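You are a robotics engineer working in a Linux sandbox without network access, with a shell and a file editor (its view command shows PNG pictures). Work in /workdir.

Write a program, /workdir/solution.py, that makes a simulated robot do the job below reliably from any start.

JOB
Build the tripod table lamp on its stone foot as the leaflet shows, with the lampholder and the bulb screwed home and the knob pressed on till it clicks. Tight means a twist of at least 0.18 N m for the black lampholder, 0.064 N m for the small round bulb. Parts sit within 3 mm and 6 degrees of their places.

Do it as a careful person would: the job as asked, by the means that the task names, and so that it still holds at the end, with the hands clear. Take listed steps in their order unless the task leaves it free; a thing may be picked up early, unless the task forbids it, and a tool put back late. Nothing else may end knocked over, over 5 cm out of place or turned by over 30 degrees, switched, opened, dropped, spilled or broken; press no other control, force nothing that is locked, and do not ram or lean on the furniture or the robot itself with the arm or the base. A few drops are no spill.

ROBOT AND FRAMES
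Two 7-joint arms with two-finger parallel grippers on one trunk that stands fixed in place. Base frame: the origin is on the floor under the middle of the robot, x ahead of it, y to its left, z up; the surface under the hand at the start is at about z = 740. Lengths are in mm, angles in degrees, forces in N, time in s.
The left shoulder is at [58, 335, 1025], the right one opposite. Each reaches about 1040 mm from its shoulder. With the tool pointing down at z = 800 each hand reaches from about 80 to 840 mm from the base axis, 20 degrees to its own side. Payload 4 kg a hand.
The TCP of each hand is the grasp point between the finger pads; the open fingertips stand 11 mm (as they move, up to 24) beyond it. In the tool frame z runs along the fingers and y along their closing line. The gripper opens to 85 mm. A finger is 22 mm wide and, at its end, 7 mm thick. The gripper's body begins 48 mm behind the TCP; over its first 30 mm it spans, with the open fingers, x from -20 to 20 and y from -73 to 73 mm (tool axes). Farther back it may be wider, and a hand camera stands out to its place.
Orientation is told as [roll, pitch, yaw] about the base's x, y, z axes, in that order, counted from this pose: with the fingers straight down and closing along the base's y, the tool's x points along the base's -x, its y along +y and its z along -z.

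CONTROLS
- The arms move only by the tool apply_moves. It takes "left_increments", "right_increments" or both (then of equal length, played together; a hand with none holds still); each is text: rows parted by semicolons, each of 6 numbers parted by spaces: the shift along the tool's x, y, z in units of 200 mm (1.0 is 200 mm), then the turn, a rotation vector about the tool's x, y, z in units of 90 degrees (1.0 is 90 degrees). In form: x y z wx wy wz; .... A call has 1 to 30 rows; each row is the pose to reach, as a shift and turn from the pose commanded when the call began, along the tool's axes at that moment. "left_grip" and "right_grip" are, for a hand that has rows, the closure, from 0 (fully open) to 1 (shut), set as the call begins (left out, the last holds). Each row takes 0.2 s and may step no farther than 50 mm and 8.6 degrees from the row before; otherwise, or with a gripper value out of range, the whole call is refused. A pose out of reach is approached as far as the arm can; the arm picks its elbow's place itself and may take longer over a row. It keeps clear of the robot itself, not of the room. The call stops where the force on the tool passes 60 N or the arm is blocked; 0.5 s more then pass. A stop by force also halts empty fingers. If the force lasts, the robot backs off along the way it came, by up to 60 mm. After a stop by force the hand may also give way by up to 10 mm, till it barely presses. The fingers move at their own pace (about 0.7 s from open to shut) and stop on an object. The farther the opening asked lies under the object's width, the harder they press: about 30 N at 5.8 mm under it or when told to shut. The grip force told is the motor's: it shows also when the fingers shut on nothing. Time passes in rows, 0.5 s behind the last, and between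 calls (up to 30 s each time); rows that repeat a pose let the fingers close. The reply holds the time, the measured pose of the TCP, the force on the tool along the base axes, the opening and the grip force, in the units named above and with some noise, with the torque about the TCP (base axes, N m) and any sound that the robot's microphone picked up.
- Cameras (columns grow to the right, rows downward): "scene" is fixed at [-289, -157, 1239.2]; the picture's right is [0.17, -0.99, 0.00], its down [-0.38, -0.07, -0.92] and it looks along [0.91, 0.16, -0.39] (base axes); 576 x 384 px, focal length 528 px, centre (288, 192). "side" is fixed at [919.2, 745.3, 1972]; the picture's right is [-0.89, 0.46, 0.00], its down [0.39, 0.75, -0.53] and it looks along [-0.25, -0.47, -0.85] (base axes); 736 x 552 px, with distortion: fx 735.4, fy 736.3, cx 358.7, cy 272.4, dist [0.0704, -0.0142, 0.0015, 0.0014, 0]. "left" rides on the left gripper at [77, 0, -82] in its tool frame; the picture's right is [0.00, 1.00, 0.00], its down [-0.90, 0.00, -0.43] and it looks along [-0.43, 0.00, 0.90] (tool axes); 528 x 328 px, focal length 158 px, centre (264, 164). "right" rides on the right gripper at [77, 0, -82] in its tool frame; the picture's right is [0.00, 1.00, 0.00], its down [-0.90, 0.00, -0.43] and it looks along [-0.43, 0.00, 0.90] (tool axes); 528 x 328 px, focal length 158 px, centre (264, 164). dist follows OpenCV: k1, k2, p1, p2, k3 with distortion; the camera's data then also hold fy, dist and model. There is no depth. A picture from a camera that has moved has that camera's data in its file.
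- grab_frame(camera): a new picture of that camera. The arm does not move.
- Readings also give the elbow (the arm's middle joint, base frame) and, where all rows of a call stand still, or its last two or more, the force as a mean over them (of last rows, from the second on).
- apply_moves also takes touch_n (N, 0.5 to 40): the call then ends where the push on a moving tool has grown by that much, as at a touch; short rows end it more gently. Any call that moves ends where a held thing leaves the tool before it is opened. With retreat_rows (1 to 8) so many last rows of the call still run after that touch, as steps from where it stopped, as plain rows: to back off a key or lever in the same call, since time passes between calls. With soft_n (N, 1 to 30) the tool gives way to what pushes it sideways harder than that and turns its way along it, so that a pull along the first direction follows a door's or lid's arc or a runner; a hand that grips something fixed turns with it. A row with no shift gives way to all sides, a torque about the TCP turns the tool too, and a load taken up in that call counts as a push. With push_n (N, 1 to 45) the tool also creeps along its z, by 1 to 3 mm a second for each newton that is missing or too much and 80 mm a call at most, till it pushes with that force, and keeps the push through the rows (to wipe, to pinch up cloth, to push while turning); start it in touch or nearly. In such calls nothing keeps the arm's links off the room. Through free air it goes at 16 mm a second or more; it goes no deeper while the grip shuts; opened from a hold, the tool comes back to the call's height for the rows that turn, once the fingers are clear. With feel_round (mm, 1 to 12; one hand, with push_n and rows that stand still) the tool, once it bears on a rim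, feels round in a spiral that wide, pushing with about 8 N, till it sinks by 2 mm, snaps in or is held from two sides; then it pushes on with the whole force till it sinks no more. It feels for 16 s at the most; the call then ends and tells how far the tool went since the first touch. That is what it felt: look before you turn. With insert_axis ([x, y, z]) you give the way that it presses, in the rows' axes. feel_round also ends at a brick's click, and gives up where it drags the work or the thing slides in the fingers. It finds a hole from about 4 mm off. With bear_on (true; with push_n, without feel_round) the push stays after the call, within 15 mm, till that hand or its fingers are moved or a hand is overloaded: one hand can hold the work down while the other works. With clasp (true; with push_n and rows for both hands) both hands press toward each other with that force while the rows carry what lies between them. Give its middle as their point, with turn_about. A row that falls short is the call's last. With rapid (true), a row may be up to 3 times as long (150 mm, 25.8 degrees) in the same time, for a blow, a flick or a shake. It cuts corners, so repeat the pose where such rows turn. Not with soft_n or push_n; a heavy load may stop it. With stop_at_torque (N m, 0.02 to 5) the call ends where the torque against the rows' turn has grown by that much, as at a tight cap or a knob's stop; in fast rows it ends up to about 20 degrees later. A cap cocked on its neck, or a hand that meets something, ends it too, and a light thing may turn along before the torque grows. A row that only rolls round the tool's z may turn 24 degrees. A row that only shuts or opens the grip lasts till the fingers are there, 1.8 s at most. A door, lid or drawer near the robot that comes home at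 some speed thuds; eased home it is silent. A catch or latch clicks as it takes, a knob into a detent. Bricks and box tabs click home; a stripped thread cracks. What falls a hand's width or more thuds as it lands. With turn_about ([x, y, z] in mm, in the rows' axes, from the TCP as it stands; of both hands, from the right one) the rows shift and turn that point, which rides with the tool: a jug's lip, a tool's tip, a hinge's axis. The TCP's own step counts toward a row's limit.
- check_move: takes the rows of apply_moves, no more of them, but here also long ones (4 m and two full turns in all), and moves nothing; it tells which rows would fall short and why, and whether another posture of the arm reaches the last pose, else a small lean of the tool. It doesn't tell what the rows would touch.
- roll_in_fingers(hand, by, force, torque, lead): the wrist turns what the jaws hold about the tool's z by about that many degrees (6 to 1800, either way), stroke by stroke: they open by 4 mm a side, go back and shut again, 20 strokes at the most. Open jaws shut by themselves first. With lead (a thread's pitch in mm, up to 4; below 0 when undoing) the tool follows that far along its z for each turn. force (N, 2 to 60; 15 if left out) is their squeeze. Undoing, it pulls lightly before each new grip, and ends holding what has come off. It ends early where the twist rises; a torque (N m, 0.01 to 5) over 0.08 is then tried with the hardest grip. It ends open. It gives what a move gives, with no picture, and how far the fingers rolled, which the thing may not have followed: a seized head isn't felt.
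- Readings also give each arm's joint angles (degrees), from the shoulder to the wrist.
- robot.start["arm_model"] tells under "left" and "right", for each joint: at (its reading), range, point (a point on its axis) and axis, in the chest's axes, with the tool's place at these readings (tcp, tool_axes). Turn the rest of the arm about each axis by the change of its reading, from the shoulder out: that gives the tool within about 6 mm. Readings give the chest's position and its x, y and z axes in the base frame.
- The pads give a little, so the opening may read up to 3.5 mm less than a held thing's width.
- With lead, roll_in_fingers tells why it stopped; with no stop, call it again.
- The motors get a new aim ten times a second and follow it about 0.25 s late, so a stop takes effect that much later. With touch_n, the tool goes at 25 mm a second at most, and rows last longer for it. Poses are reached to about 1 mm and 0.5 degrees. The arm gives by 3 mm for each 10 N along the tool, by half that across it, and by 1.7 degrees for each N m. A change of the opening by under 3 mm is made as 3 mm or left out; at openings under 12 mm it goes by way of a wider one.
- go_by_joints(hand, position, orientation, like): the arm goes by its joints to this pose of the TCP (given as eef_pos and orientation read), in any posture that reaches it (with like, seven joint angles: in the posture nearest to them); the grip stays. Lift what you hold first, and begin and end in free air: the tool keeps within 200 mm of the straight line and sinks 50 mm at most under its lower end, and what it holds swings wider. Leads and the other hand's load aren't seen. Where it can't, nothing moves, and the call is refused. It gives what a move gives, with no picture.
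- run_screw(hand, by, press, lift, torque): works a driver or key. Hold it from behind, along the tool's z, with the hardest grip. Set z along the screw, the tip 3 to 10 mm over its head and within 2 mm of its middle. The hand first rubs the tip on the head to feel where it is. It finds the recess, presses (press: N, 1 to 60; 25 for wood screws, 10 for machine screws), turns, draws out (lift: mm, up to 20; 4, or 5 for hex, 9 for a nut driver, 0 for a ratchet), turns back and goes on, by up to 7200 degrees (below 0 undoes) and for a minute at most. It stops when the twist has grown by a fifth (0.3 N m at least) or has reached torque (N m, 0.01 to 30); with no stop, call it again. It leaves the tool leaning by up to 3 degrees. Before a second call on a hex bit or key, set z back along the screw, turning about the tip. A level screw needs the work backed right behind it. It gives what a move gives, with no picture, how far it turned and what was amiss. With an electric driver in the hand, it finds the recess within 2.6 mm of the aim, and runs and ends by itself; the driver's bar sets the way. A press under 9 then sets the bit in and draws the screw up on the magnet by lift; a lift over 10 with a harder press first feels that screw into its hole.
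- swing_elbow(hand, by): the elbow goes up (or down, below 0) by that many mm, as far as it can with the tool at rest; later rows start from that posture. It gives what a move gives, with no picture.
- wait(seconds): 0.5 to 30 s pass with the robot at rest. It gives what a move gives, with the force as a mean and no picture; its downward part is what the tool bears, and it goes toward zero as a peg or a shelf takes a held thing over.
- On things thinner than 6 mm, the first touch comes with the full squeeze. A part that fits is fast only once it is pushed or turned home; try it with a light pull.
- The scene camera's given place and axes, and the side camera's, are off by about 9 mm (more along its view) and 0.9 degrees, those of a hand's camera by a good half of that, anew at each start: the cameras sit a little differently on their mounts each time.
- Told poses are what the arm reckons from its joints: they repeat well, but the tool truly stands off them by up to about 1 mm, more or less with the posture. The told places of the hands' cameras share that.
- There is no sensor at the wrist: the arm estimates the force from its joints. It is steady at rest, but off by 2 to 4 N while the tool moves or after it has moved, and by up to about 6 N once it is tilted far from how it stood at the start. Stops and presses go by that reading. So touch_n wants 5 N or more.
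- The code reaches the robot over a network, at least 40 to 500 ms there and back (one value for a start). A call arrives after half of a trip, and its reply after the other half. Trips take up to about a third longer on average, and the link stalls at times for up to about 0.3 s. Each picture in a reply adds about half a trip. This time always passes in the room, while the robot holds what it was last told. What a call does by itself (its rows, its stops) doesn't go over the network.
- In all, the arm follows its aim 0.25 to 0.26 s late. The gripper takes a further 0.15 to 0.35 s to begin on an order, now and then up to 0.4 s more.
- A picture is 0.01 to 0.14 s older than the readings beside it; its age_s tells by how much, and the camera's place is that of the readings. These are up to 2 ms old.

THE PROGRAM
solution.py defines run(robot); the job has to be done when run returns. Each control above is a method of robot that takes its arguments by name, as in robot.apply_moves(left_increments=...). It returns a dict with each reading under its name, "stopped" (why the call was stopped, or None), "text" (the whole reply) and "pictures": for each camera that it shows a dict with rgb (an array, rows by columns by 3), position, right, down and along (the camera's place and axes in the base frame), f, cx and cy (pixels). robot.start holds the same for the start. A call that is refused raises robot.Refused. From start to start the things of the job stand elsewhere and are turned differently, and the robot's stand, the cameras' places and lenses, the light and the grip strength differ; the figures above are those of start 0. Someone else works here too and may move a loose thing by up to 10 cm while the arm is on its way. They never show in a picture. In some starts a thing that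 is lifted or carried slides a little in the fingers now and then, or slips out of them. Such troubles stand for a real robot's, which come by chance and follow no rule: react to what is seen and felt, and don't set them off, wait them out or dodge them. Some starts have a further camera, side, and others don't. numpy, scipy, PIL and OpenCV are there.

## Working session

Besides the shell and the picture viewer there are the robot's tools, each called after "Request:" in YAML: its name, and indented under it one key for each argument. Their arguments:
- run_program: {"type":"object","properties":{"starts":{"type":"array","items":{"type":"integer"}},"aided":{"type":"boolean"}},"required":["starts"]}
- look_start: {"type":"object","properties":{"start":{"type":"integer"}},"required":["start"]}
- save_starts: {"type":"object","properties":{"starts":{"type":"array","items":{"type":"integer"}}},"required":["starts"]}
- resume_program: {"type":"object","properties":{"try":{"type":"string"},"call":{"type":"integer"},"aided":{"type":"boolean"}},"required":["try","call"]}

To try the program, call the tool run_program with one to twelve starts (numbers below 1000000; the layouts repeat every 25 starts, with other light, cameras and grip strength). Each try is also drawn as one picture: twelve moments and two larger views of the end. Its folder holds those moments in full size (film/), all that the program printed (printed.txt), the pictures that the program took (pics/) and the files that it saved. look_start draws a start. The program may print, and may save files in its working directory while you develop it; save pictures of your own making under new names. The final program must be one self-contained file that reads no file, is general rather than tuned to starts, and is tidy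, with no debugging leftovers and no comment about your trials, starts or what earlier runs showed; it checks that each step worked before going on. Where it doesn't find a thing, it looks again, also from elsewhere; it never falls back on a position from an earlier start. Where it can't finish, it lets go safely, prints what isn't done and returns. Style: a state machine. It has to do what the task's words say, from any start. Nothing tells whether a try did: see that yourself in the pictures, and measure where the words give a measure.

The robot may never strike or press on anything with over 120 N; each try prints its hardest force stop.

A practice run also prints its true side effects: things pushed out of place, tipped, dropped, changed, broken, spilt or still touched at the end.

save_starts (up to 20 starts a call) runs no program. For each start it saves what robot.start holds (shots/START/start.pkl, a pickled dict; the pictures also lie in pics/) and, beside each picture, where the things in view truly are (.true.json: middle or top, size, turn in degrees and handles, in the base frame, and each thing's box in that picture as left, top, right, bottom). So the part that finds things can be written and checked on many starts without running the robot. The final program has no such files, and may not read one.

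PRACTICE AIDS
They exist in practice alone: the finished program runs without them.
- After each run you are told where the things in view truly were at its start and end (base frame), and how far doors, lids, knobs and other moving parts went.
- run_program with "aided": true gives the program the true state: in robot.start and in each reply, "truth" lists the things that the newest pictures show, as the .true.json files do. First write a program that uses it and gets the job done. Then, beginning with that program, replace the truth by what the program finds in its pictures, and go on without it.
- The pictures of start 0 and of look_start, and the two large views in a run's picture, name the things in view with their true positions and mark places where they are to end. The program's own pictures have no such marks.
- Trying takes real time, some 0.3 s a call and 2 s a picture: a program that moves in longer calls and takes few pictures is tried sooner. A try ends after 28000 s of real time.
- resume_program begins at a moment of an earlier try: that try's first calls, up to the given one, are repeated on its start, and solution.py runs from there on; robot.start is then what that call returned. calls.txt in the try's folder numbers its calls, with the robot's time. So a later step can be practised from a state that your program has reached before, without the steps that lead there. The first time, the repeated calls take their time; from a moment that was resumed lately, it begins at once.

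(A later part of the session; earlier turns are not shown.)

```bash
cd /workdir; cat src/a_base.py src/d_arm.py src/e_scene.py
```

```text
"""Builds the tripod table lamp with two arms and their hand cameras.

Lengths are in mm, angles in degrees, forces in N; places are in the base frame.
A tool pose is (position, azimuth, tilt) with a level closing line: the azimuth is
that of the camera's side of the hand, and a tilt above 0 leans the fingers that way.
"""
import collections
import copy
import itertools
import re

import cv2
import numpy as np
from scipy.spatial import ConvexHull
from scipy.spatial.transform import Rotation

UP = np.array([0.0, 0.0, 1.0])
EYE = np.eye(3)
TABLE_Z = 740.0


class Trouble(Exception):
    """A step could not be done as planned."""


class Dropped(Trouble):
    """What was held has left the fingers."""


def wrap(angle):
    return (angle + 180.0) % 360.0 - 180.0


def heading(angle):
    a = np.radians(angle)
    return np.array([np.cos(a), np.sin(a), 0.0])


def bearing(vector):
    return float(np.degrees(np.arctan2(vector[1], vector[0])))


def norm(vector):
    return float(np.linalg.norm(vector))


def unit(vector):
    return vector / (np.linalg.norm(vector, axis=-1, keepdims=True) + 1e-12)


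def turn(rotvec):
    return cv2.Rodrigues(np.radians(np.asarray(rotvec, float)))[0]


def turn_of(matrix):
    return Rotation.from_matrix(matrix).as_rotvec(degrees=True)


def tool_axes(azimuth, tilt):
    c, s = np.cos(np.radians(tilt)), np.sin(np.radians(tilt))
    x, z = heading(azimuth) * c + UP * s, heading(azimuth) * s - UP * c
    return np.column_stack([x, np.cross(z, x), z])


class Frame:
    """A rigid placement: origin p and axes R."""

    def __init__(self, p=(0, 0, 0), R=EYE):
        self.p, self.R = np.array(p, float), np.array(R, float)

    def out(self, points):
        return np.asarray(points, float) @ self.R.T + self.p

    def into(self, points):
        return (np.asarray(points, float) - self.p) @ self.R

    def __mul__(self, other):
        return Frame(self.out(other.p), self.R @ other.R)

    def inverse(self):
        return Frame(-self.p @ self.R, self.R.T)

    def shifted(self, shift):
        return Frame(self.p + shift, self.R)

    @property
    def yaw(self):
        return bearing(self.R[:, 0])

    @property
    def lean(self):
        return float(np.degrees(np.arccos(np.clip(self.R[2, 2], -1, 1))))


def standing(x, y, z, yaw=0.0):
    return Frame((x, y, z), turn((0, 0, yaw)))


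def spun(frame, angle):
    return frame * standing(0, 0, 0, angle)


class Pose(Frame):
    """A tool pose with a level closing line."""

    def __init__(self, p, azimuth, tilt):
        super().__init__(p, tool_axes(azimuth, tilt))
        self.azimuth, self.tilt = float(azimuth), float(tilt)

    def shifted(self, shift):
        return Pose(self.p + shift, self.azimuth, self.tilt)

    def at_height(self, z):
        return Pose((self.p[0], self.p[1], z), self.azimuth, self.tilt)

    def toward(self, other, share):
        return Pose(self.p + (other.p - self.p) * share, self.azimuth + (other.azimuth - self.azimuth) * share,
                    self.tilt + (other.tilt - self.tilt) * share)


# ---------------------------------------------------------------- arms

WRIST_BACK = 310.0
UPPER_ARM, FOREARM = 420.8, 314.4
WRIST_REACH = (255.0, 730.0)
FULL_OPENING = 85.0


def rows_text(rows):
    return ";".join(" ".join("%.5f" % v for v in row) for row in rows)


class Arm:
    """One arm: keeps its commanded pose and turns tool poses into rows."""

    def __init__(self, robot, side):
        self.robot, self.side, self.reply = robot, side, robot.start
        model = robot.start["arm_model"][side]
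        chest = Frame(robot.start["chest position"], np.array(robot.start["chest axes"]).T)
        self.shoulder = chest.out(model["point"][1])
        self.outward = np.sign(self.shoulder[1])
        self.roll_sign = -np.sign(np.dot(model["axis"][6], model["tool_axes"][2]))
        self.aim = self.measured()
        self.clicked = False

    def read(self, key):
        return self.reply[self.side + "_" + key]

    @property
    def tool(self):
        R = Rotation.from_euler("xyz", self.read("orientation"), degrees=True).as_matrix()
        return Frame(self.read("eef_pos"), R @ np.diag([-1.0, 1.0, -1.0]))

    @property
    def opening(self):
        return float(self.read("opening"))

    @property
    def force(self):
        return np.array(self.read("wrist_force"), float)

    def measured(self):
        tool = self.tool
        rough = self.bearing_to(tool) + self.roll_sign * self.read("joint angles")[6]
        azimuth = rough + wrap(bearing(tool.R[:, 1]) + 90 - rough)
        pose = Pose(tool.p, azimuth, np.degrees(np.arctan2(tool.R[2, 0], -tool.R[2, 2])))
        pose.R = tool.R
        return pose

    def trim(self, point=(0, 0, 0)):
        """In free air: takes up what lies between the commanded pose and the measured one, at this point of the tool."""
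        if norm(turn_of(self.tool.R @ self.aim.R.T)) > 0.7:
            self.aim = self.measured()
        else:
            self.aim = copy.copy(self.aim)
            self.aim.p = self.aim.p + self.tool.out(point) - self.aim.out(point)

    def wrist(self, pose):
        return pose.p - pose.R[:, 2] * WRIST_BACK - self.shoulder

    def bearing_to(self, pose):
        return bearing(self.wrist(pose))

    def twist(self, pose):
        """How far the hand is rolled from the middle of its range at this pose."""
        return wrap(pose.azimuth - self.bearing_to(pose))

    def unwound(self, pose):
        """The same pose, its azimuth counted the way round that the wrist can roll."""
        return Pose(pose.p, self.bearing_to(pose) + self.twist(pose), pose.tilt)

    def ease(self, pose):
        """How far inside its reach and its joints' ranges the arm is at this pose, in about mm."""
        wrist = self.wrist(pose)
        span = norm(wrist)
        corner = np.arccos(np.clip((span ** 2 + FOREARM ** 2 - UPPER_ARM ** 2) / (2 * span * FOREARM), -1, 1))
        slope = np.arcsin(wrist[2] / span) - corner
        forearm = heading(bearing(wrist)) * np.cos(slope) + UP * np.sin(slope)
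        x, y, z = pose.R.T
        hinge = np.cross(z, forearm)
        bend = np.degrees(np.arccos(np.clip(forearm @ z, -1, 1)))
        bend_down = np.degrees(np.arctan2(hinge @ heading(bearing(wrist) - 90), forearm @ z))
        roll, way = np.degrees(np.arctan2(hinge @ x, hinge @ y)), bearing(wrist) * self.outward
        return min(WRIST_REACH[1] - span, span - WRIST_REACH[0], 3 * (114 - bend), 3 * (bend_down - 5),
                   2 * (158 - max(abs(roll), abs(self.twist(pose)))), norm(wrist[:2]) - 130,
                   3 * (115 - way), 3 * (68 + way), wrist[1] * self.outward + 620)

    def polar(self, pose):
        """A pose told by its wrist's bearing and distance, the TCP's height, the twist and the tilt."""
        return np.array([self.bearing_to(pose), norm(self.wrist(pose)[:2]), pose.p[2], pose.azimuth - self.bearing_to(pose), pose.tilt])

    def from_polar(self, polar, least=0.0):
        """The pose told that way; rolled back, and drawn in or out, as far as it takes to be in reach."""
        way, distance, z, twist, tilt = polar
        azimuth = way + np.clip(twist, -150, 150)
        back = tool_axes(azimuth, tilt)[:, 2] * WRIST_BACK
        rise = z - back[2] - self.shoulder[2]
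        limits = np.sqrt(np.maximum((np.array(WRIST_REACH) + (least + 1, -least - 1)) ** 2 - rise ** 2, 0))
        for change in (*sorted(range(-240, 240, 8), key=abs), 0):
            pose = Pose(self.shoulder + heading(way) * (np.clip(distance, *limits) + change) + back, azimuth, tilt).at_height(z)
            if self.ease(pose) >= least:
                break
        return pose

    def within_reach(self, pose, least=0.0):
        return pose if self.ease(pose) >= least else self.from_polar(self.polar(pose), least)

    def poses_along(self, waypoints, step, turn_step):
        poses, last = [], self.aim
        for pose in waypoints:
            swing = np.hypot(pose.azimuth - last.azimuth, pose.tilt - last.tilt)
            count = int(max(1, np.ceil(norm(pose.p - last.p) / step), np.ceil(swing / turn_step)))
            poses += [last.toward(pose, (i + 1) / count) for i in range(count)]
            last = pose
        return poses

    def rows_to(self, poses):
        rows, last = [], np.zeros(3)
        for pose in poses:
            short = turn_of(self.aim.R.T @ pose.R)
            last = min((short, short - 360 * unit(short)), key=lambda way: norm(way - last))
            rows.append(np.r_[self.aim.into(pose.p) / 200, last / 90])
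        return rows_text(rows)

    def play(self, poses, opening=None, **options):
        """One call of apply_moves; returns why it stopped, or None."""
        options[self.side + "_increments"] = self.rows_to(poses)
        if opening is not None:
            options[self.side + "_grip"] = float(np.clip(1 - opening / FULL_OPENING, 0, 1))
        self.reply = self.robot.apply_moves(**options)
        stopped = self.reply["stopped"]
        if not stopped:
            self.aim = poses[-1]
        elif "row's line" in stopped:
            line = poses[-1].p - self.aim.p
            self.aim = self.aim.toward(poses[-1], (self.tool.p - self.aim.p) @ line / max(line @ line, 1e-6))
        else:
            self.aim = self.measured()
        self.clicked |= any(sound in self.reply["text"] for sound in ("snap", "click"))
        return stopped

    def follow(self, waypoints, step=45.0, turn_step=8.2, opening=None, **options):
        """Goes through the waypoints; returns why it stopped, or None."""
        poses = self.poses_along(waypoints, step, turn_step)
        for i in range(0, len(poses), 30):
            stopped = self.play(poses[i:i + 30], opening, **options)
            if stopped:
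                return stopped
            if norm(self.aim.p - self.tool.p) > 8:
                return "fell short"
        return None

    def set_opening(self, opening):
        self.play([self.aim], opening)

    def rest(self, seconds=0.5):
        self.reply = self.robot.wait(seconds=seconds)

    def go_by_joints(self, pose, like):
        """In free air: goes to a pose, in the posture nearest to these joint angles."""
        angles = Rotation.from_matrix(pose.R @ np.diag([-1.0, 1.0, -1.0])).as_euler("xyz", degrees=True)
        try:
            self.reply = self.robot.go_by_joints(hand=self.side, position=pose.p.tolist(), orientation=angles.tolist(), like=list(like))
        except self.robot.Refused:
            log("go_by_joints refused")  #dbg
            return False
        self.aim = self.measured() if self.reply["stopped"] else self.unwound(pose)
        return not self.reply["stopped"]

    def reset_aim(self):
        """Makes the pose that is measured the one that is commanded."""
        self.aim = self.measured()
        self.go_by_joints(self.aim, self.read("joint angles"))


# ---------------------------------------------------------------- the scene

CELL = 4.0
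MAP_CORNER, MAP_SIZE = np.array([-400.0, -1200.0]), np.array([480, 600])
TRAVEL_MARGIN = 12.0
TRAVEL_FLOOR = TABLE_Z + ROD_TOP + 30


class Scene:
    """The things on the table. A rider stands in a tray or on the foot, and goes where that goes."""

    def __init__(self):
        self.things, self.riders = {}, {}
        self.unseen_top = TABLE_Z + SHAPES["leaflet"].height
        self.ground = None

    def __getitem__(self, name):
        return self.things[name]

    def copy(self):
        scene = copy.copy(self)
        scene.things, scene.riders = {name: thing.at(thing.frame) for name, thing in self.things.items()}, dict(self.riders)
        return scene

    def mark_ground(self):
        """Takes it that all things have been seen, and that there is table between them."""
        outline = self.cloud() * (1, 1, 0)
        self.unseen_top, self.ground = TABLE_Z, Solid(np.vstack([outline, outline + UP * 2 * TABLE_Z]))

    def place(self, name, frame):
        """The thing stands by itself at this frame."""
        self.riders.pop(name, None)
        self.things.setdefault(name, Thing(name, frame)).frame = frame
        for rider, (base, slot) in self.riders.items():
            if base == name:
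                self.things[rider].frame = frame * slot

    def seat(self, name, base, slot):
        self.place(name, self.things[base].frame * slot)
        self.riders[name] = (base, slot)

    def remove(self, name):
        self.riders.pop(name, None)
        return self.things.pop(name)

    def base_of(self, name):
        return self.riders[name][0] if name in self.riders else name

    def slots(self, base):
        return {name: slot for name, (other, slot) in self.riders.items() if other == base}

    def group(self, name):
        """The thing together with what stands in or on it, as one."""
        return joined(name, self.things[name].frame, self.slots(name))

    def groups(self, without=()):
        return [self.group(name) for name in self.things if name not in self.riders and name not in without]

    def standing(self, without=()):
        return [thing for name, thing in self.things.items() if name not in without]

    def cloud(self, without=()):
        return np.vstack([np.zeros((0, 3))] + [thing.cloud for thing in self.standing(without)])


def joined(base, frame, slots):
    pieces = [(SHAPES[name.split()[0]], slot, 0.5) for name, slot in slots.items()]
    pieces.insert(len(pieces) if base in TRAYS else 0, (SHAPES[base.split()[0]], Frame(), 1.0))
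    shape = Shape(SHAPES[base.split()[0]].radius, max(piece.height + slot.p[2] for piece, slot, _ in pieces))
    for piece in pieces:
        shape.include(*piece)
    return Thing(base, frame, shape, slots)


class Heights:
    """The tops of all things as a map, grown by a margin."""

    def __init__(self, cloud, floor=TABLE_Z, margin=TRAVEL_MARGIN):
        tops = np.full(MAP_SIZE, floor, np.float32)
        np.maximum.at(tops, self.cells(cloud), cloud[:, 2])
        size = 2 * int(np.ceil(margin / CELL)) + 1
        self.tops = cv2.dilate(tops, cv2.getStructuringElement(cv2.MORPH_ELLIPSE, (size, size))) + margin
        self.margin = margin

    def free(self, places):
        """Those of these places that lie on top, with nothing on them."""
        return places[np.abs(self.tops[self.cells(places)] - self.margin - places[:, 2]) < 2]

    @staticmethod
    def cells(points):
        return tuple(((points[:, :2] - MAP_CORNER) / CELL).astype(int).clip(0, MAP_SIZE - 1).T)

    def lift(self, pose, skin):
        """How much higher the hand and its load must be to pass over everything."""
        points = pose.out(skin)
        return float((self.tops[self.cells(points)] - points[:, 2]).max())

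    def above(self, pose, skin):
        return pose.shifted(UP * max(0.0, self.lift(pose, skin)))


def clearance(pose, opening, cloud, cap=15.0):
    """The gap between the hand and the nearest of these points."""
    local = pose.into(cloud)
    local = local[(np.abs(local[:, 0] - 24) < 84 + cap) & (np.abs(local[:, 1]) < 75 + cap) & (local[:, 2] < 25 + cap)]
    gap = cap
    for solid in hand_solids(opening):
        low, high = solid.corners.min(axis=0) - cap, solid.corners.max(axis=0) + cap
        near = local[np.all((local > low) & (local < high), axis=1)]
        if len(near):
            gap = min(gap, float(solid.distance(near).min()))
    return gap


def routes(arm, start, goal, skin):
    """Ways from one pose to another, as (rise, crossing, descent, whether it is a roomy one); the roomier ones first."""
    a, b = arm.polar(start), arm.polar(goal)
    extent = max(norm(goal.p - start.p), 3 * abs(b[3] - a[3]), 5 * abs(b[4] - a[4]), 10 * abs(b[0] - a[0]))
    if extent < 130:
        yield [], [start.toward(goal, share) for share in np.linspace(0, 1, int(extent / 12) + 2)[1:]], [], True
    level = max(a[2], b[2])
    floor = max(level, TRAVEL_FLOOR - min(((pose.out(skin) - pose.p)[:, 2].min() for pose in (start, goal))))
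    high, low = list(floor + np.arange(0, 200, 30)), list(np.arange(floor - 30, level - 1, -30))
    plain, bowed = ((0, 0), (0, 1)), ((-70, 0), (70, 0), (-150, 0))
    for heights, shapes in ((high, plain), (high, bowed), (low, plain + bowed)):
        for z, (bow, upright) in itertools.product(heights, shapes):
            shares = np.linspace(0, 1, int((extent + 3 * abs(bow)) / 12) + 2)
            way = a + (b - a) * shares[:, None]
            way[:, 1] += bow * np.sin(np.pi * shares)
            way[:, 2] = z
            way[:, 4] *= 1 - upright * np.sin(np.pi * shares)
            crossing = [arm.from_polar(polar) for polar in way]
            rise = [arm.from_polar(np.r_[a[:2], h, a[3:]]) for h in np.arange(z, a[2] + 3, -14)[::-1]]
            descent = [arm.from_polar(np.r_[b[:2], h, b[3:]]) for h in np.arange(z - 14, b[2] + 3, -14)]
            yield rise, crossing[1:], descent + [goal], heights is high and not bow


def find_route(arm, start, goal, skin, heights):
    """The first way that is in reach and clear of everything, or None."""
    least = min(0.0, arm.ease(start), arm.ease(goal)) - 3
    for route in routes(arm, start, goal, skin):
        if all(arm.ease(pose) >= least and heights.lift(pose, skin) < 2 for stretch in route[:3] for pose in stretch):
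            return route
    return None
```

```bash
cd /workdir; cat src/f_hands.py
```

```text
# ---------------------------------------------------------------- parts and grips

TILTS = {25: 0, 15: 2, 35: 3, 0: 6, 45: 8, 55: 14, -15: 16}
ROUND = np.arange(0, 360, 15)
HOLDER_SEAT = 160.4
HOLDER_TOP = HOLDER_SEAT + 34


class Part:
    """How a part is held and where it goes.

    It is `width` wide in the fingers, whose lowest corner is `low` above its underside and which bear
    `bearing_at` above that. The levels are those of its underside above the table: it passes over the
    lamp at `top`, meets its mate at `mouth`, comes to `rest`, and after screwing or pressing is at `seat`.
    """

    def __init__(self, width, low, bearing_at, top, mouth, rest, seat=None, spins=ROUND, tilts=TILTS, slack=16.0):
        self.width, self.low, self.bearing_at = width, low, bearing_at
        self.top, self.mouth, self.rest, self.seat = top, mouth, rest, seat or rest
        self.spins, self.tilts, self.wide = spins, tilts, min(FULL_OPENING, width + slack)

    def grips(self):
        """The ways to hold it, as (cost, the tool in the part's frame)."""
        for tilt, cost in self.tilts.items():
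            side, t = (1 if tilt >= 0 else -1), np.radians(abs(tilt))
            ahead = (PAD_HALF - 0.1 * abs(tilt) - self.bearing_at * np.sin(t)) / np.cos(t)
            R = tool_axes(0, tilt)
            grip = Frame(np.array([-side * ahead, 0, self.low]) - R @ (-side * PAD_HALF, 0, finger_tip(self.width)), R)
            for half_turn in (0, 180)[:1 if self.spins is ROUND else 2]:
                yield cost, standing(0, 0, 0, half_turn) * grip

    def paths(self, scene):
        """The ways onto the foot, as frames of the part on the foot: from its seat up to where it comes in."""
        return [[standing(0, 0, z) for z in (self.seat, self.top + 14)]]


class Knob(Part):
    def paths(self, scene):
        return [[standing(SHAFT_OUT, 0, z) for z in (self.seat, self.top + 25)]]


class Leg(Part):
    def grips(self):
        for lean, cost in ((15, 0), (7, 1), (25, 1), (0, 3), (35, 5), (-10, 8), (-20, 12)):
            for x, z, extra in ((-26, 84, 0), (-31, 93, 2), (-35, 103, 5)):
                for azimuth, tilt, blind in ((0, -lean, 0), (180, lean, 14 if 0 < lean < 20 else 3)):
                    R = tool_axes(azimuth, tilt)
                    yield cost + extra + blind, Frame(np.array([x, 0, z]) - R[:, 2] * (finger_tip(self.width) - 11), R)

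    def paths(self, scene):
        taken = [slot.yaw for name, slot in scene.slots("foot").items() if name in RACK_SLOTS]
        return [[standing(0, 0, 0, angle) * standing(SOCKET_OUT + x, 0, z) for x, z in ((0, self.seat), (0, self.top + 10), (16, self.top + 22))]
                for angle in SOCKET_ANGLES if all(abs(wrap(angle - other)) > 30 for other in taken)]


LEG = Leg(10, 0, 0, FOOT_TOP, FOOT_TOP, FOOT_TOP - SOCKET_DEPTH, spins=(0,), slack=10)
FOOT = Part(8, 135, 12, 0, 0, 0, slack=22)
PARTS = {
    "knob": Knob(22, 4, 7, SHAFT_TOP, SHAFT_TOP, 24.5, 23, tilts={15: 0, 25: 2, 35: 6}),
    "leg 1": LEG,
    "leg 2": LEG,
    "leg 3": LEG,
    "collar": Part(41, 2.5, 8, ROD_TOP, ROD_TOP - 12, 109.6),
    "bead": Part(26, 2.5, 6, ROD_TOP, ROD_TOP, 125.6),
    "sleeve": Part(15, 3, 8, ROD_TOP, ROD_TOP, 141.5),
    "cup": Part(62, 2, 6, ROD_TOP, ROD_TOP, 157.5),
    "holder": Part(26, 17, 9, ROD_TOP, ROD_TOP, 166.2, HOLDER_SEAT, tilts={0: 0}),
    "cover": Part(33, 15, 10, HOLDER_TOP, HOLDER_TOP, HOLDER_SEAT),
    "bulb": Part(39, 36, 11, HOLDER_TOP, HOLDER_TOP, 186.3, 177, tilts={0: 0}),
    "tube": Part(56, 66, 14, 244, ROD_TOP, HOLDER_SEAT, slack=22),
    "shade": Part(62, 83, 10, 253, 169.5, 162, spins=(0, 120, 240), slack=18),
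}
THREADS = {"holder": (1.25, 0.34), "bulb": (2.8, 0.125)}  # lead in mm, tightening torque in N m


def levelled(frame, pivot=(0, 0, 0)):
    """The nearest pose with a level closing line that leaves this point of the tool where it is."""
    pose = Pose(frame.p, bearing(frame.R[:, 1]) + 90, np.degrees(np.arctan2(frame.R[2, 0], -frame.R[2, 2])))
    return pose.shifted(frame.out(pivot) - pose.out(pivot))


def merit(arm, frames, opening, cloud, beat=-1e3):
    """How good a row of tool poses is for this arm, or None if it won't do or can't beat a given merit."""
    poses = [levelled(frame) for frame in frames]
    ease = min(arm.ease(pose) for pose in poses)
    worth = -14 * np.exp(-max(ease, 0) / 18) - abs(arm.twist(poses[0])) / 60
    if ease < 0 or worth < beat:
        return None
    room = clearance(poses[0], opening, cloud)
    for a, b in zip(poses, poses[1:]):
        steps = int(norm(b.p - a.p) / 14) + 1
        for i in range(steps):
            if room < 0.5:
                return None
            room = min(room, clearance(a.shifted((b.p - a.p) * (i + 1) / steps), opening, cloud))
    return None if room < 0.5 else worth - 20 * np.exp(-room / 3)


def best_path(arm, paths, grip, opening, cloud):
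    """Of these paths of a part, the best for the arm that holds it with this grip: (merit, path), or None."""
    best = None
    for path in sorted(paths, key=lambda path: abs(arm.twist(levelled(path[0] * grip)))):
        worth = merit(arm, [frame * grip for frame in path], opening, cloud, best[0] if best else -1e3)
        if worth is not None and (not best or worth > best[0]):
            best = (worth, path)
    return best


class Plan:
    """Who takes a part and how: the grip, the part's turn where it is taken, and its path on the foot."""

    def __init__(self, worth, hand, grip, spin, path):
        self.worth, self.hand, self.grip, self.spin, self.path = worth, hand, grip, spin, path


def plan_put(scene, name, hand, grip):
    part, foot = PARTS[name], scene["foot"].frame
    paths = [[foot * spun(frame, spin) for frame in path] for path in part.paths(scene) for spin in part.spins]
    best = best_path(hand, paths, grip, part.wide, scene.cloud([name]))
    return best and (best[0], [foot.inverse() * frame for frame in best[1]])


def plan_part(scene, name, hands):
    """The best way to take a part and put it on the foot, or None."""
    thing, part, cloud = scene[name], PARTS[name], scene.cloud([name])
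    lifts = [[spun(thing.frame, spin).shifted(UP * z) for z in (0, 35)] for spin in part.spins]
    best = None
    for (cost, grip), hand in itertools.product(sorted(part.grips(), key=lambda way: way[0]), hands):
        cost += 0 if hand.mount.fitted else 3
        take = (not best or -cost - 1 > best.worth) and best_path(hand, lifts, grip, part.wide, cloud)
        put = take and (not best or take[0] - cost - 0.5 > best.worth) and plan_put(scene, name, hand, grip)
        if put and (not best or take[0] + put[0] - cost > best.worth):
            best = Plan(take[0] + put[0] - cost, hand, grip, take[1][0].yaw - thing.frame.yaw, put[1])
    return best


def plan_shift(scene, site, hands):
    """The best way to carry the foot by its rod to a site, or None."""
    foot, cloud = scene["foot"].frame, scene.cloud(["foot"])
    swing = wrap(site.yaw - foot.yaw)
    way = [spun(foot, swing * share).shifted((site.p - foot.p) * share + UP * 30) for share in np.linspace(0, 1, int(abs(swing) / 30) + 2)]
    paths = [[spun(frame, spin) for frame in (foot, *way, site)] for spin in ROUND]
    ways = [(best_path(hand, paths, grip, FOOT.wide, cloud), cost, hand, grip) for cost, grip in FOOT.grips() for hand in hands]
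    plans = [Plan(way[0] - cost, hand, grip, way[1][0].yaw - foot.yaw, way[1]) for way, cost, hand, grip in ways if way]
    return max(plans, key=lambda plan: plan.worth, default=None)


def rehearse(scene, site, hands, names, beat):
    """The merit of the hardest of these steps with the foot at this site, or None if it does not beat the one given."""
    scene, worst = scene.copy(), 0.0
    scene.place("foot", site)
    for name, for_good in [(name, False) for name in names if name == "bulb"] + [(name, True) for name in names]:
        plan = plan_part(scene, name, hands)
        if not plan or plan.worth <= beat:
            return None
        worst = min(worst, plan.worth)
        if for_good:
            scene.seat(name, "foot", plan.path[0])
    return worst


FOOT_ROOM = 82.0
SITE_SHIFTS, SITE_WAYS = (15, 30, 45, 60, 80, 100, 120, 145, 170), np.array([0, 25, -25, 50, -50, 80, -80])
SITE_SPINS = (0, 25, -25, 55, -55, 90, -90, 120, -120, 150, -150)


def sites(scene, hands):
    """Where the foot can be put, as (cost, frame): toward the robot, on the table, and with a free straight way there."""
    foot = scene.group("foot")
    start, cloud = foot.frame.p, scene.cloud(foot.members)
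    yield 0.0, foot.frame
    if not plan_shift(scene, foot.frame, hands):
        return
    low = cloud[cloud[:, 2] < TABLE_Z + 130, :2]
    middle = bearing(np.mean([hand.shoulder for hand in hands], axis=0) - start)
    for shift in [0 * UP] + [heading(way) * length for length in SITE_SHIFTS for way in middle + SITE_WAYS]:
        gaps = [np.linalg.norm(low - place[:2], axis=1).min() for place in between(start, start + shift, 12, 0)]
        if min(gaps) > min(FOOT_ROOM, gaps[0] - 1) and scene.ground.distance(start + shift) < max(-60, scene.ground.distance(start) + 1):
            for spin in SITE_SPINS[:None if foot.members & set(RACK_SLOTS) else 5]:
                if spin or shift.any():
                    yield 3 + norm(shift) / 9 + abs(spin) / 10, spun(foot.frame, spin).shifted(shift)


def choose_site(scene, hands, names, good_enough):
    """Where to do these steps: where the foot stands if that is good enough, else as near to it as will do; or None."""
    best = (-70.0, None)
    for cost, site in sorted(sites(scene, hands), key=lambda entry: entry[0]):
        if best[0] + cost > good_enough:
            break
        worst = rehearse(scene, site, hands, names, best[0] + cost + 0.5)
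        if worst is not None and (not cost or plan_shift(scene, site, hands)):
            best = (worst - cost, site)
            log("site", cost, site.p - scene["foot"].frame.p, wrap(site.yaw - scene["foot"].frame.yaw), worst, len(names))  #dbg
    return best[1]


PARKING_Z = 1140.0
PLAIN_POSTURE = (-50, 20, 0, 80, 0, 80, 0)


def thinned(start, poses, step, turn_step):
    """Leaves out the poses that rows of this length can skip."""
    kept, last = [], start
    for pose, following in zip(poses, poses[1:]):
        if norm(following.p - last.p) > step or np.hypot(following.azimuth - last.azimuth, following.tilt - last.tilt) > turn_step:
            kept.append(pose)
            last = pose
    return kept + poses[-1:]


class Hand(Arm):
    """An arm with its camera and what it holds. The hold is the load's frame in the tool's."""

    def __init__(self, robot, side):
        super().__init__(robot, side)
        self.mount = Mount()
        self.load = self.hold = self.imprint = None
        self.held_at, self.slid = 0.0, False

    @property
    def skin(self):
        points = hand_skin(self.opening)
        return np.vstack([points, self.hold.out(self.load.shape.cloud)]) if self.load else points

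    @property
    def carried(self):
        """Where the load is, by the arm's readings."""
        return self.tool * self.hold

    @property
    def level(self):
        return self.carried.p[2] - TABLE_Z

    def look(self):
        self.rest()
        self.mind_load()
        self.trim()
        picture = self.robot.grab_frame(camera=self.side)["pictures"][self.side]
        keep(self, picture)  #dbg
        return View(picture, self.mount, self.tool, self.opening, self.load and self.load.at(self.carried))

    def pose_for(self, frame):
        """The tool pose that puts the load at this frame."""
        return self.near(levelled(frame * self.hold.inverse(), self.hold.p))

    def near(self, pose):
        return Pose(pose.p, self.aim.azimuth + wrap(pose.azimuth - self.aim.azimuth), pose.tilt)

    def parked(self):
        return self.from_polar((50 * self.outward, 430, PARKING_Z, 0, 0))

    def straighten(self):
        """Goes up and, by its joints, to its parking place with the elbow on top; tells whether it did."""
        self.follow([self.within_reach(self.aim.at_height(z)) for z in np.arange(PARKING_Z, self.aim.p[2], -25)[::-1]], step=30)
        return self.tool.p[2] > PARKING_Z - 50 and self.go_by_joints(self.parked(), PLAIN_POSTURE)

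    def aloft(self, pose):
        """The pose raised till the hand and its load are above all the loose things."""
        return pose.shifted(UP * max(0.0, TRAVEL_FLOOR - pose.out(self.skin)[:, 2].min()))

    def follow(self, waypoints, **options):
        stopped = super().follow(waypoints, **options)
        self.mind_load()
        return stopped

    def mind_load(self):
        if self.load and self.opening < self.held_at - 4:
            raise Dropped("the %s has slipped out of the fingers" % self.load.name)

    def move(self, *waypoints, **options):
        self.sweep([self.near(pose) for pose in waypoints], **options)

    def sweep(self, waypoints, **options):
        stopped = self.follow(waypoints, **options)
        if stopped:
            raise Trouble("the %s hand was stopped: %s" % (self.side, stopped))

    def lower(self, pose, force=7.0, step=1.5):
        """Goes toward a pose till it touches something; tells whether it did."""
        return bool(self.follow([self.near(pose)], step=step, touch_n=force))

    def rise(self, by, step=10.0):
        """Goes straight up, as far as the arm reaches."""
        top = next((up for up in np.arange(by, 0, -3.0) if self.ease(self.aim.shifted(UP * up)) > -3), 0.0)
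        self.move(self.aim.shifted(UP * top), step=step)

    def grasp(self, thing, width):
        self.set_opening(0)
        self.rest()
        if not width - 3.5 < self.opening < width + 2:
            raise Trouble("the fingers are %.1f mm apart on the %s" % (self.opening, thing.name))
        hold = self.tool.inverse() * thing.frame
        self.load, self.hold, self.imprint = thing, Frame(hold.p * (1, 0, 1), hold.R), None
        self.held_at, self.slid = self.opening, False
        log("grasp", thing.name, "op", self.opening, "y", hold.p[1])  #dbg

    def release(self, opening):
        self.load = None
        self.set_opening(opening)

    def track(self, view, touch=None):
        """Takes account of any slide of the load in the fingers; tells how far that has moved its underside."""
        self.imprint = self.imprint or Imprint(view, view.loads[0])
        slide, margin = self.imprint.slide(view, self.hold, touch)
        before = self.hold
        if margin > (3 if self.slid or touch else 5):
            self.hold, self.slid = slide * self.hold, True
        log("track", self.load.name, slide.p[::2], "turn %.1f" % turn_of(slide.R)[1], "under", view.tool.R @ ((slide * before).p - before.p), "margin %.1f" % margin, "SLID" if before is not self.hold else "")  #dbg
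        return norm(self.hold.p - before.p)
```

```bash
cd /workdir; cat src/g_bench.py; python3 build.py; cat build.py; cat hooks.py
```

```text
# ---------------------------------------------------------------- getting about and finding things

# Where to look for the foot: the hand, and the bearing and distance from its shoulder.
OVERVIEWS = ((0, -25, 600), (0, 15, 480), (1, 20, 600), (1, -20, 520), (0, 55, 480), (1, 50, 480))
# What is looked for, and how: the spacing of the places and the turns that are tried, and the least match of colours and edges.
SEARCHES = {"foot": (8, (0,), 1.1), "leaflet": (10, range(0, 360, 5), 1.3), "shade": (6, (0,), 1.0),
            "board": (6, range(0, 360, 8), 0.85), "rack": (6, range(0, 360, 8), 1.25),
            "tube": (4, (0,), 1.2), "cup": (5, (0,), 1.2), "collar": (5, (0,), 1.25)}
KIT_SPREAD, MOVE_SPREAD = 480, 150
CONFIRMED = 0.55


class Moved(Trouble):
    """A thing is not where it was last seen."""

    def __init__(self, name):
        super().__init__("the %s is not where it was" % name)
        self.name = name


def freedom(name, turning=30.0):
    return 30, 30, 0, 0, 0, turning if name in ("foot", "leaflet", "shade", *TRAYS) else 0


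class Bench:
    """The two hands and the scene they work in."""

    def __init__(self, robot):
        self.robot, self.scene = robot, Scene()
        self.hands = [Hand(robot, "left"), Hand(robot, "right")]
        self.busy, self.doubts = list(self.hands), []

    def nearest(self, point):
        return min(self.hands, key=lambda hand: norm(hand.shoulder - point))

    def cross(self, hand, goal):
        """Goes over everything to the lowest free place above the goal."""
        heights, skin = Heights(self.scene.cloud(), self.scene.unseen_top), hand.skin
        start, end = hand.aim, hand.unwound(goal)
        for _ in range(3):
            start, end = (hand.within_reach(heights.above(pose, skin)) for pose in (start, end))
        route = find_route(hand, start, end, skin, heights)
        if route is None:
            raise Trouble("the %s hand has no free way" % hand.side)
        rise, crossing, descent, roomy = route
        for stretch, step in (([start] + rise, 20), (crossing, 45 if roomy else 20), (descent, 20)):
            if stretch and (len(stretch) > 1 or norm(stretch[0].p - hand.aim.p) > 1):
                sinking = stretch[-1].p[2] < min(hand.aim.p[2], hand.aloft(stretch[-1]).p[2]) - 10
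                guard = {"touch_n": 15} if sinking else {}
                hand.sweep(thinned(hand.aim, stretch, step, step / 5.5), step=step, turn_step=step / 5.5, **guard)

    def park(self, hand):
        self.cross(hand, hand.parked())
        hand.go_by_joints(hand.aim, PLAIN_POSTURE)

    def travel(self, hand, goal):
        for other in self.busy:
            if other is not hand:
                self.park(other)
        self.busy = [hand]
        self.cross(hand, goal)

    def approach(self, hand, goal):
        self.travel(hand, goal)
        if norm(goal.p - hand.aim.p) > 1:
            hand.move(goal, step=8, touch_n=10)

    def look_at(self, hand, point, twist, height, tilt=25):
        """A picture from this height above a point of the table, or from as near to that as is free and in reach."""
        azimuth = bearing(point - hand.shoulder) + twist
        eye = np.array([point[0], point[1], TABLE_Z + height])
        pose = Pose(eye - tool_axes(azimuth, tilt) @ CAMERA_MOUNT.p, azimuth, tilt)
        self.travel(hand, hand.within_reach(hand.unwound(pose), 8))
        return hand.look()

    def look_round(self, hand, point, height=430):
        views = [self.look_at(hand, point, twist, height) for twist in (-75, 0, 75)]
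        if not hand.mount.known:
            seat_camera(views)
        return views

    def find(self, name, views, centre, half):
        """Looks for a thing in these pictures, round a place; tells whether they show it."""
        scene = self.scene
        thing = scene.group(name) if name in scene.things else joined(name, Frame(), TRAYS.get(name, {}))
        others, with_legs = scene.standing(thing.members), name == "foot" and thing.members & set(RACK_SLOTS)
        spacing, turns, least = (6, range(-56, 57, 8), 1.0) if with_legs else SEARCHES.get(name, (3, (0,), 1.3))
        small = name in BOARD_SLOTS
        for view in views if "leaflet" in scene.things else ():
            view.blank(scene["leaflet"])
        places = np.vstack([area(centre, half, spacing, TABLE_Z + z) for z in (0, BOARD_TOP)[:1 + small]])
        places = Heights(scene.cloud(thing.members), margin=5).free(places)
        found = []
        for frame in scan(views, thing.shape, places, yaws(thing.frame.yaw + np.array(turns)), 8 if small else 3):
            candidate = thing.at(frame)
            if name in MARKS and not with_legs:
                fit(views, {candidate: ON_TABLE}, (4, 3), others)
                turn_by_marks(views, candidate, *MARKS[name])
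            fit(views, {candidate: freedom(name)}, (4, 3, 2), others)
            colours = likeness(views, thing.shape, candidate.frame.p[None], candidate.frame.R)[0]
            found.append((colours + support(views, candidate, others, 1.5)[0], candidate.frame))
        quality, frame = max(found, key=lambda entry: entry[0])
        log("find", name, frame.p, frame.yaw, np.array([q for q, _ in found]))  #dbg
        if quality > least:
            fresh = name not in scene.things
            scene.place(name, frame)
            if frame.p[2] > TABLE_Z + 2:
                scene.seat(name, "board", scene["board"].frame.inverse() * frame)
            for rider, slot in TRAYS.get(name, {}).items() if fresh else ():
                scene.seat(rider, name, slot)
        return quality > least

    def find_foot(self):
        """Finds the foot; gives the hand that has looked at it and its pictures."""
        for index, way, distance in OVERVIEWS:
            spot = self.hands[index].shoulder + heading(way) * distance
            views = [self.look_at(self.hands[index], spot, 0, 445)]
            guess = scan(views, SHAPES["foot"], area(spot, 450, 8, TABLE_Z), [EYE], 1)[0].p
            log("overview", guess, likeness(views, SHAPES["foot"], guess[None]))  #dbg
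            if likeness(views, SHAPES["foot"], guess[None])[0] > 0.45:
                hand = self.nearest(guess)
                views = self.look_round(hand, guess)
                if self.find("foot", views, guess, MOVE_SPREAD):
                    return hand, views
        raise Trouble("the foot is nowhere to be seen")

    def survey(self):
        """Finds all things of the job."""
        self.busy = [hand for hand in self.busy if not hand.straighten()]
        hand, views = self.find_foot()
        centre, seen = self.scene["foot"].frame.p, list(views)
        spots = [centre + heading(bearing(centre) + way) * 260 for way in (90, 180, -90, 0)]
        while True:
            missing = [name for name in SEARCHES if name not in self.scene.things and not self.find(name, seen, centre, KIT_SPREAD)]
            if not missing:
                break
            if not spots:
                raise Trouble("not to be seen: the " + ", the ".join(missing))
            seen = views + self.look_round(self.nearest(spots[0]), spots.pop(0), 400)
        self.scene.mark_ground()
        views = self.calibrate(hand, views)
        for twist in (60, -60, 120, -120):
            views.append(self.look_at(hand, self.scene["foot"].frame.p, twist, 260))
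            self.confirm(views[-1:], "foot", 5)
            if turn_by_shaft(views[6:], self.scene["foot"]):
                return
        raise Trouble("the knob's shaft is not to be seen")

    def calibrate(self, hand, views=None):
        """Fits the camera's mount to pictures of the things from far and near; gives these pictures."""
        scene = self.scene
        hand.set_opening(FULL_OPENING)
        views = views or self.look_round(hand, scene["foot"].frame.p, 400)
        views += [self.look_at(hand, scene["board"].frame.p, twist, 200, 10) for twist in (70, -70, 0)]
        views.append(self.look_at(hand, scene["foot"].frame.p, 0, 260))
        seat_camera(views)
        groups = scene.groups(["leaflet"])
        for reaches in ((4, 3, 2), (2, 1.5, 1.5)):
            fit(views, {group: freedom(group.name) for group in groups}, reaches, scene.standing(), mounts=[hand.mount])
        for group in groups:
            log("cal", group.name, group.frame.p, group.frame.yaw, *support(views, group, scene.standing()))  #dbg
            if support(views, group, scene.standing())[0] > CONFIRMED:
                scene.place(group.name, group.frame)
        log("mount", hand.side, hand.mount.offset)  #dbg
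        hand.mount.fitted = True
        return views

    def search(self, hand, name):
        """Looks for a thing that is no longer where it was: from above that place, then from round about."""
        centre, height = self.scene[name].frame.p, 260 if name in BOARD_SLOTS else 380
        for shift in [0 * UP] + [heading(way) * 130 for way in (0, 120, 240)]:
            if self.find(name, self.look_round(hand, centre + shift, height), centre, MOVE_SPREAD + norm(shift)):
                return
        raise Trouble("the %s is nowhere to be seen" % name)

    def confirm(self, views, name, turning=2.0):
        """Fits a thing, and what it stands with, to these pictures. The newest of them must show it."""
        scene = self.scene
        group, others = scene.group(scene.base_of(name)), scene.standing()
        before = group.frame
        fit(views, {group: freedom(group.name, turning)}, (4, 3, 2, 1.5), others)
        share, count = support(views[-1:], group, others)
        log("confirm", group.name, group.frame.p - before.p, wrap(group.frame.yaw - before.yaw), share, count)  #dbg
        if share < CONFIRMED and count >= 15:
            raise Moved(group.name)
        scene.place(group.name, group.frame)
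        if name != group.name:
            thing, play = scene[name].at(scene[name].frame), 0.3 if name in RACK_SLOTS else 2.0
            fit(views, {thing: (play, play, 0, 0, 0, 0)}, (2, 1.5, 1.5), others)
            share, count = support(views[-1:], thing, others)
            log("confirm", name, thing.frame.p - scene[name].frame.p, share, count)  #dbg
            if share < 0.35 and count >= 10:
                raise Moved(name)
            scene.seat(name, group.name, group.frame.inverse() * thing.frame)

    def mind_neighbours(self, view, name):
        """Checks that the things round this one are still where they were."""
        scene = self.scene
        singles = [scene[rider] for rider in scene.slots("board")]
        for thing in scene.groups(["leaflet"]) + singles:
            if norm(thing.frame.p - scene[name].frame.p) < 300 and self.doubts.count(thing.name) < 3:
                share, count = support([view], thing, scene.standing(), 2.0)
                if share < 0.35 and count >= 15:
                    log("neighbour", thing.name, share, count)  #dbg
                    self.doubts.append(thing.name)
                    raise Moved(thing.name)
2072 lines
import glob,sys,re,base64,pickle
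final='final' in sys.argv
extra=[a for a in sys.argv[1:] if a.endswith('.py')]
src=''.join(open(f).read() for f in sorted(glob.glob('/workdir/src/*.py')))
if final:
    src=''.join(l for l in src.splitlines(True) if not l.rstrip().endswith('#dbg'))
else:
    src+='\n'+open('/workdir/hooks.py').read()
    ck=[a for a in sys.argv[1:] if a.endswith('.pkl')]
    src+='\nCK=%s\n'%('pickle.loads(%r)'%open(ck[0],'rb').read() if ck else None)
    if ck: print('resume at call',pickle.load(open(ck[0],'rb'))['n'])
    for e in extra: src+='\n'+open(e).read()
compile(src,'s','exec')
open('/workdir/solution.py','w').write(src)
print(len(src.splitlines()),'lines')
import pickle,time,builtins,os,sys,traceback
np.set_printoptions(precision=2,suppress=True,linewidth=170)
SHOTS=[]; T0=time.time(); TAG=['']
def log(*a):
    builtins.print('[%d|%d]'%(time.time()-T0,len(SHOTS)),*[('%.2f'%x if isinstance(x,float) else x) for x in a],file=open('log.txt','a'))
def keep(hand,picture):
    SHOTS.append(dict(tag=TAG[0],cam=hand.side,pic=picture,last={k:v for k,v in hand.reply.items() if k not in('pictures','text','truth')},mount=hand.mount.offset.copy(),load=hand.load and (hand.load.name,hand.hold.p,hand.hold.R),known=hand.mount.known))
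def dump():
    pickle.dump(SHOTS,open('shots.pkl','wb'))
def note(hand,what=''):
    r=hand.reply; snd=[l for l in r['text'].splitlines() if 'sound' in l.lower() or 'heard' in l.lower()]
    log(what,hand.side,'p',hand.tool.p,'d',hand.tool.p-hand.aim.p,'F',hand.force,'op',hand.opening,'g',hand.read('gripper_force'),'stop',r['stopped'],snd,'J',np.round(hand.read('joint angles')).astype(int),'ease %.0f tw %.0f'%(hand.ease(hand.aim),hand.twist(hand.aim)))
class Traced:
    def __init__(s,robot): s.robot=robot; s.start=robot.start; s.Refused=robot.Refused; s.n=0
    def __getattr__(s,name):
        f=getattr(s.robot,name)
        def call(**k):
            r=f(**k); s.n+=1
            if name=='grab_frame': txt='#%d'%len(SHOTS)
            else:
                h=k.get('hand') or ('left' if 'left_increments' in k else 'right' if 'right_increments' in k else None)
                a={x:(('%d rows -> '%(y.count(';')+1))+str(np.array([float(q) for q in y.split(';')[-1].split()])*[200,200,200,90,90,90]) if x.endswith('increments') else y) for x,y in k.items()}
                extra=[l for l in r['text'].splitlines() if not l.startswith(('left_','right_','chest','t: ','left joints allow','right joints allow'))]
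                txt='%s'%a
                if h and h+'_eef_pos' in r: txt+='\n      => t%s p%s o%s F%s T%s op%s J%s'%(r['t'],r[h+'_eef_pos'],r[h+'_orientation'],r[h+'_wrist_force'],r[h+'_torque'],r[h+'_opening'],np.round(r[h+'_joint angles']).astype(int))
                if extra: txt+='\n      !! '+' | '.join(extra)
            builtins.print(s.n,name,txt,file=open('trace.txt','a'))
            return r
        return call

def start_no():
    try: return int(os.getcwd().split('start')[-1])
    except Exception: return 0

def fr(f): return None if f is None else (f.p,f.R)
def unfr(f): return None if f is None else Frame(*f)
def checkpoint(J,state):
    B=J.fitter; name=state.__name__
    if name not in('site','choose','insert','fasten','recover'): return
    P=J.plan
    d=dict(n=B.robot.n,state=name,things={k:fr(t.frame) for k,t in B.scene.things.items()},riders={k:(b,fr(f)) for k,(b,f) in B.scene.riders.items()},top=B.scene.unseen_top,ground=B.scene.ground and B.scene.ground.corners,
       hands=[dict(aim=(h.aim.p,h.aim.azimuth,h.aim.tilt),mount=(h.mount.offset,h.mount.known,h.mount.fitted),load=h.load and h.load.name,hold=fr(h.hold),slid=h.slid,imprint=h.load and h.imprint and {k:v for k,v in h.imprint.__dict__.items() if k!='shape'},held_at=h.held_at) for h in B.hands],busy=[h.side for h in B.busy],
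       plan=P and (P.worth,P.hand.side,fr(P.grip),P.spin,[fr(f) for f in P.path]),origin=fr(J.origin),trouble=J.trouble and (type(J.trouble).__name__,str(J.trouble),getattr(J.trouble,'name',None)),
       plain={k:v for k,v in J.__dict__.items() if isinstance(v,(bool,int,float,str,list,set))})
    fn='ck_%03d_%s_%s.pkl'%(B.robot.n,name,(J.to_do or [''])[0].replace(' ',''))
    pickle.dump(d,open(fn,'wb'))
    if name in('choose','recover'): dump()
def restore(J,d):
    B=J.fitter; B.scene.unseen_top=d['top']; B.scene.ground=None if d.get('ground') is None else Solid(d['ground'])
    for k,f in d['things'].items(): B.scene.place(k,unfr(f))
    B.scene.riders={k:(b,unfr(f)) for k,(b,f) in d['riders'].items()}
    for h,s in zip(B.hands,d['hands']):
        h.aim=Pose(*s['aim']); h.mount.offset,h.mount.known,h.mount.fitted=s['mount']; h.load=s['load'] and Thing(s['load'],Frame()); h.hold=unfr(s['hold']); h.slid=s.get('slid',False); h.held_at=s['held_at']
        if s.get('imprint'): h.imprint=Imprint.__new__(Imprint); h.imprint.__dict__.update(s['imprint']); h.imprint.shape=h.load.shape
    B.busy=[h for h in B.hands if h.side in d['busy']]; B.robot.n=d['n']; J.__dict__.update(d['plain']); J.origin=unfr(d['origin'])
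    if d['plan']: w,side,g,sp,path=d['plan']; J.plan=Plan(w,next(h for h in B.hands if h.side==side),unfr(g),sp,[unfr(f) for f in path])
    if d['trouble']: c,m,n=d['trouble']; J.trouble=Moved(n) if c=='Moved' else globals().get(c,Trouble)(m)
    for h in B.hands: h.rest()
    return getattr(J,d['state'])
def dropped(J,hand):
    c=hand.tool.p.copy(); name=hand.load.name; hand.load=None; log('DROPPED',name,c,hand.reply['text'][-300:])
    hand.set_opening(85); hand.rise(30); J.fitter.look_round(hand,c,380)
def run(robot):
    J=Job(Traced(robot))
    if CK:
        first=restore(J,CK); J.survey=first
    try: J.run()
    except Exception: log(traceback.format_exc())
    log('END',J.to_do); dump()
```

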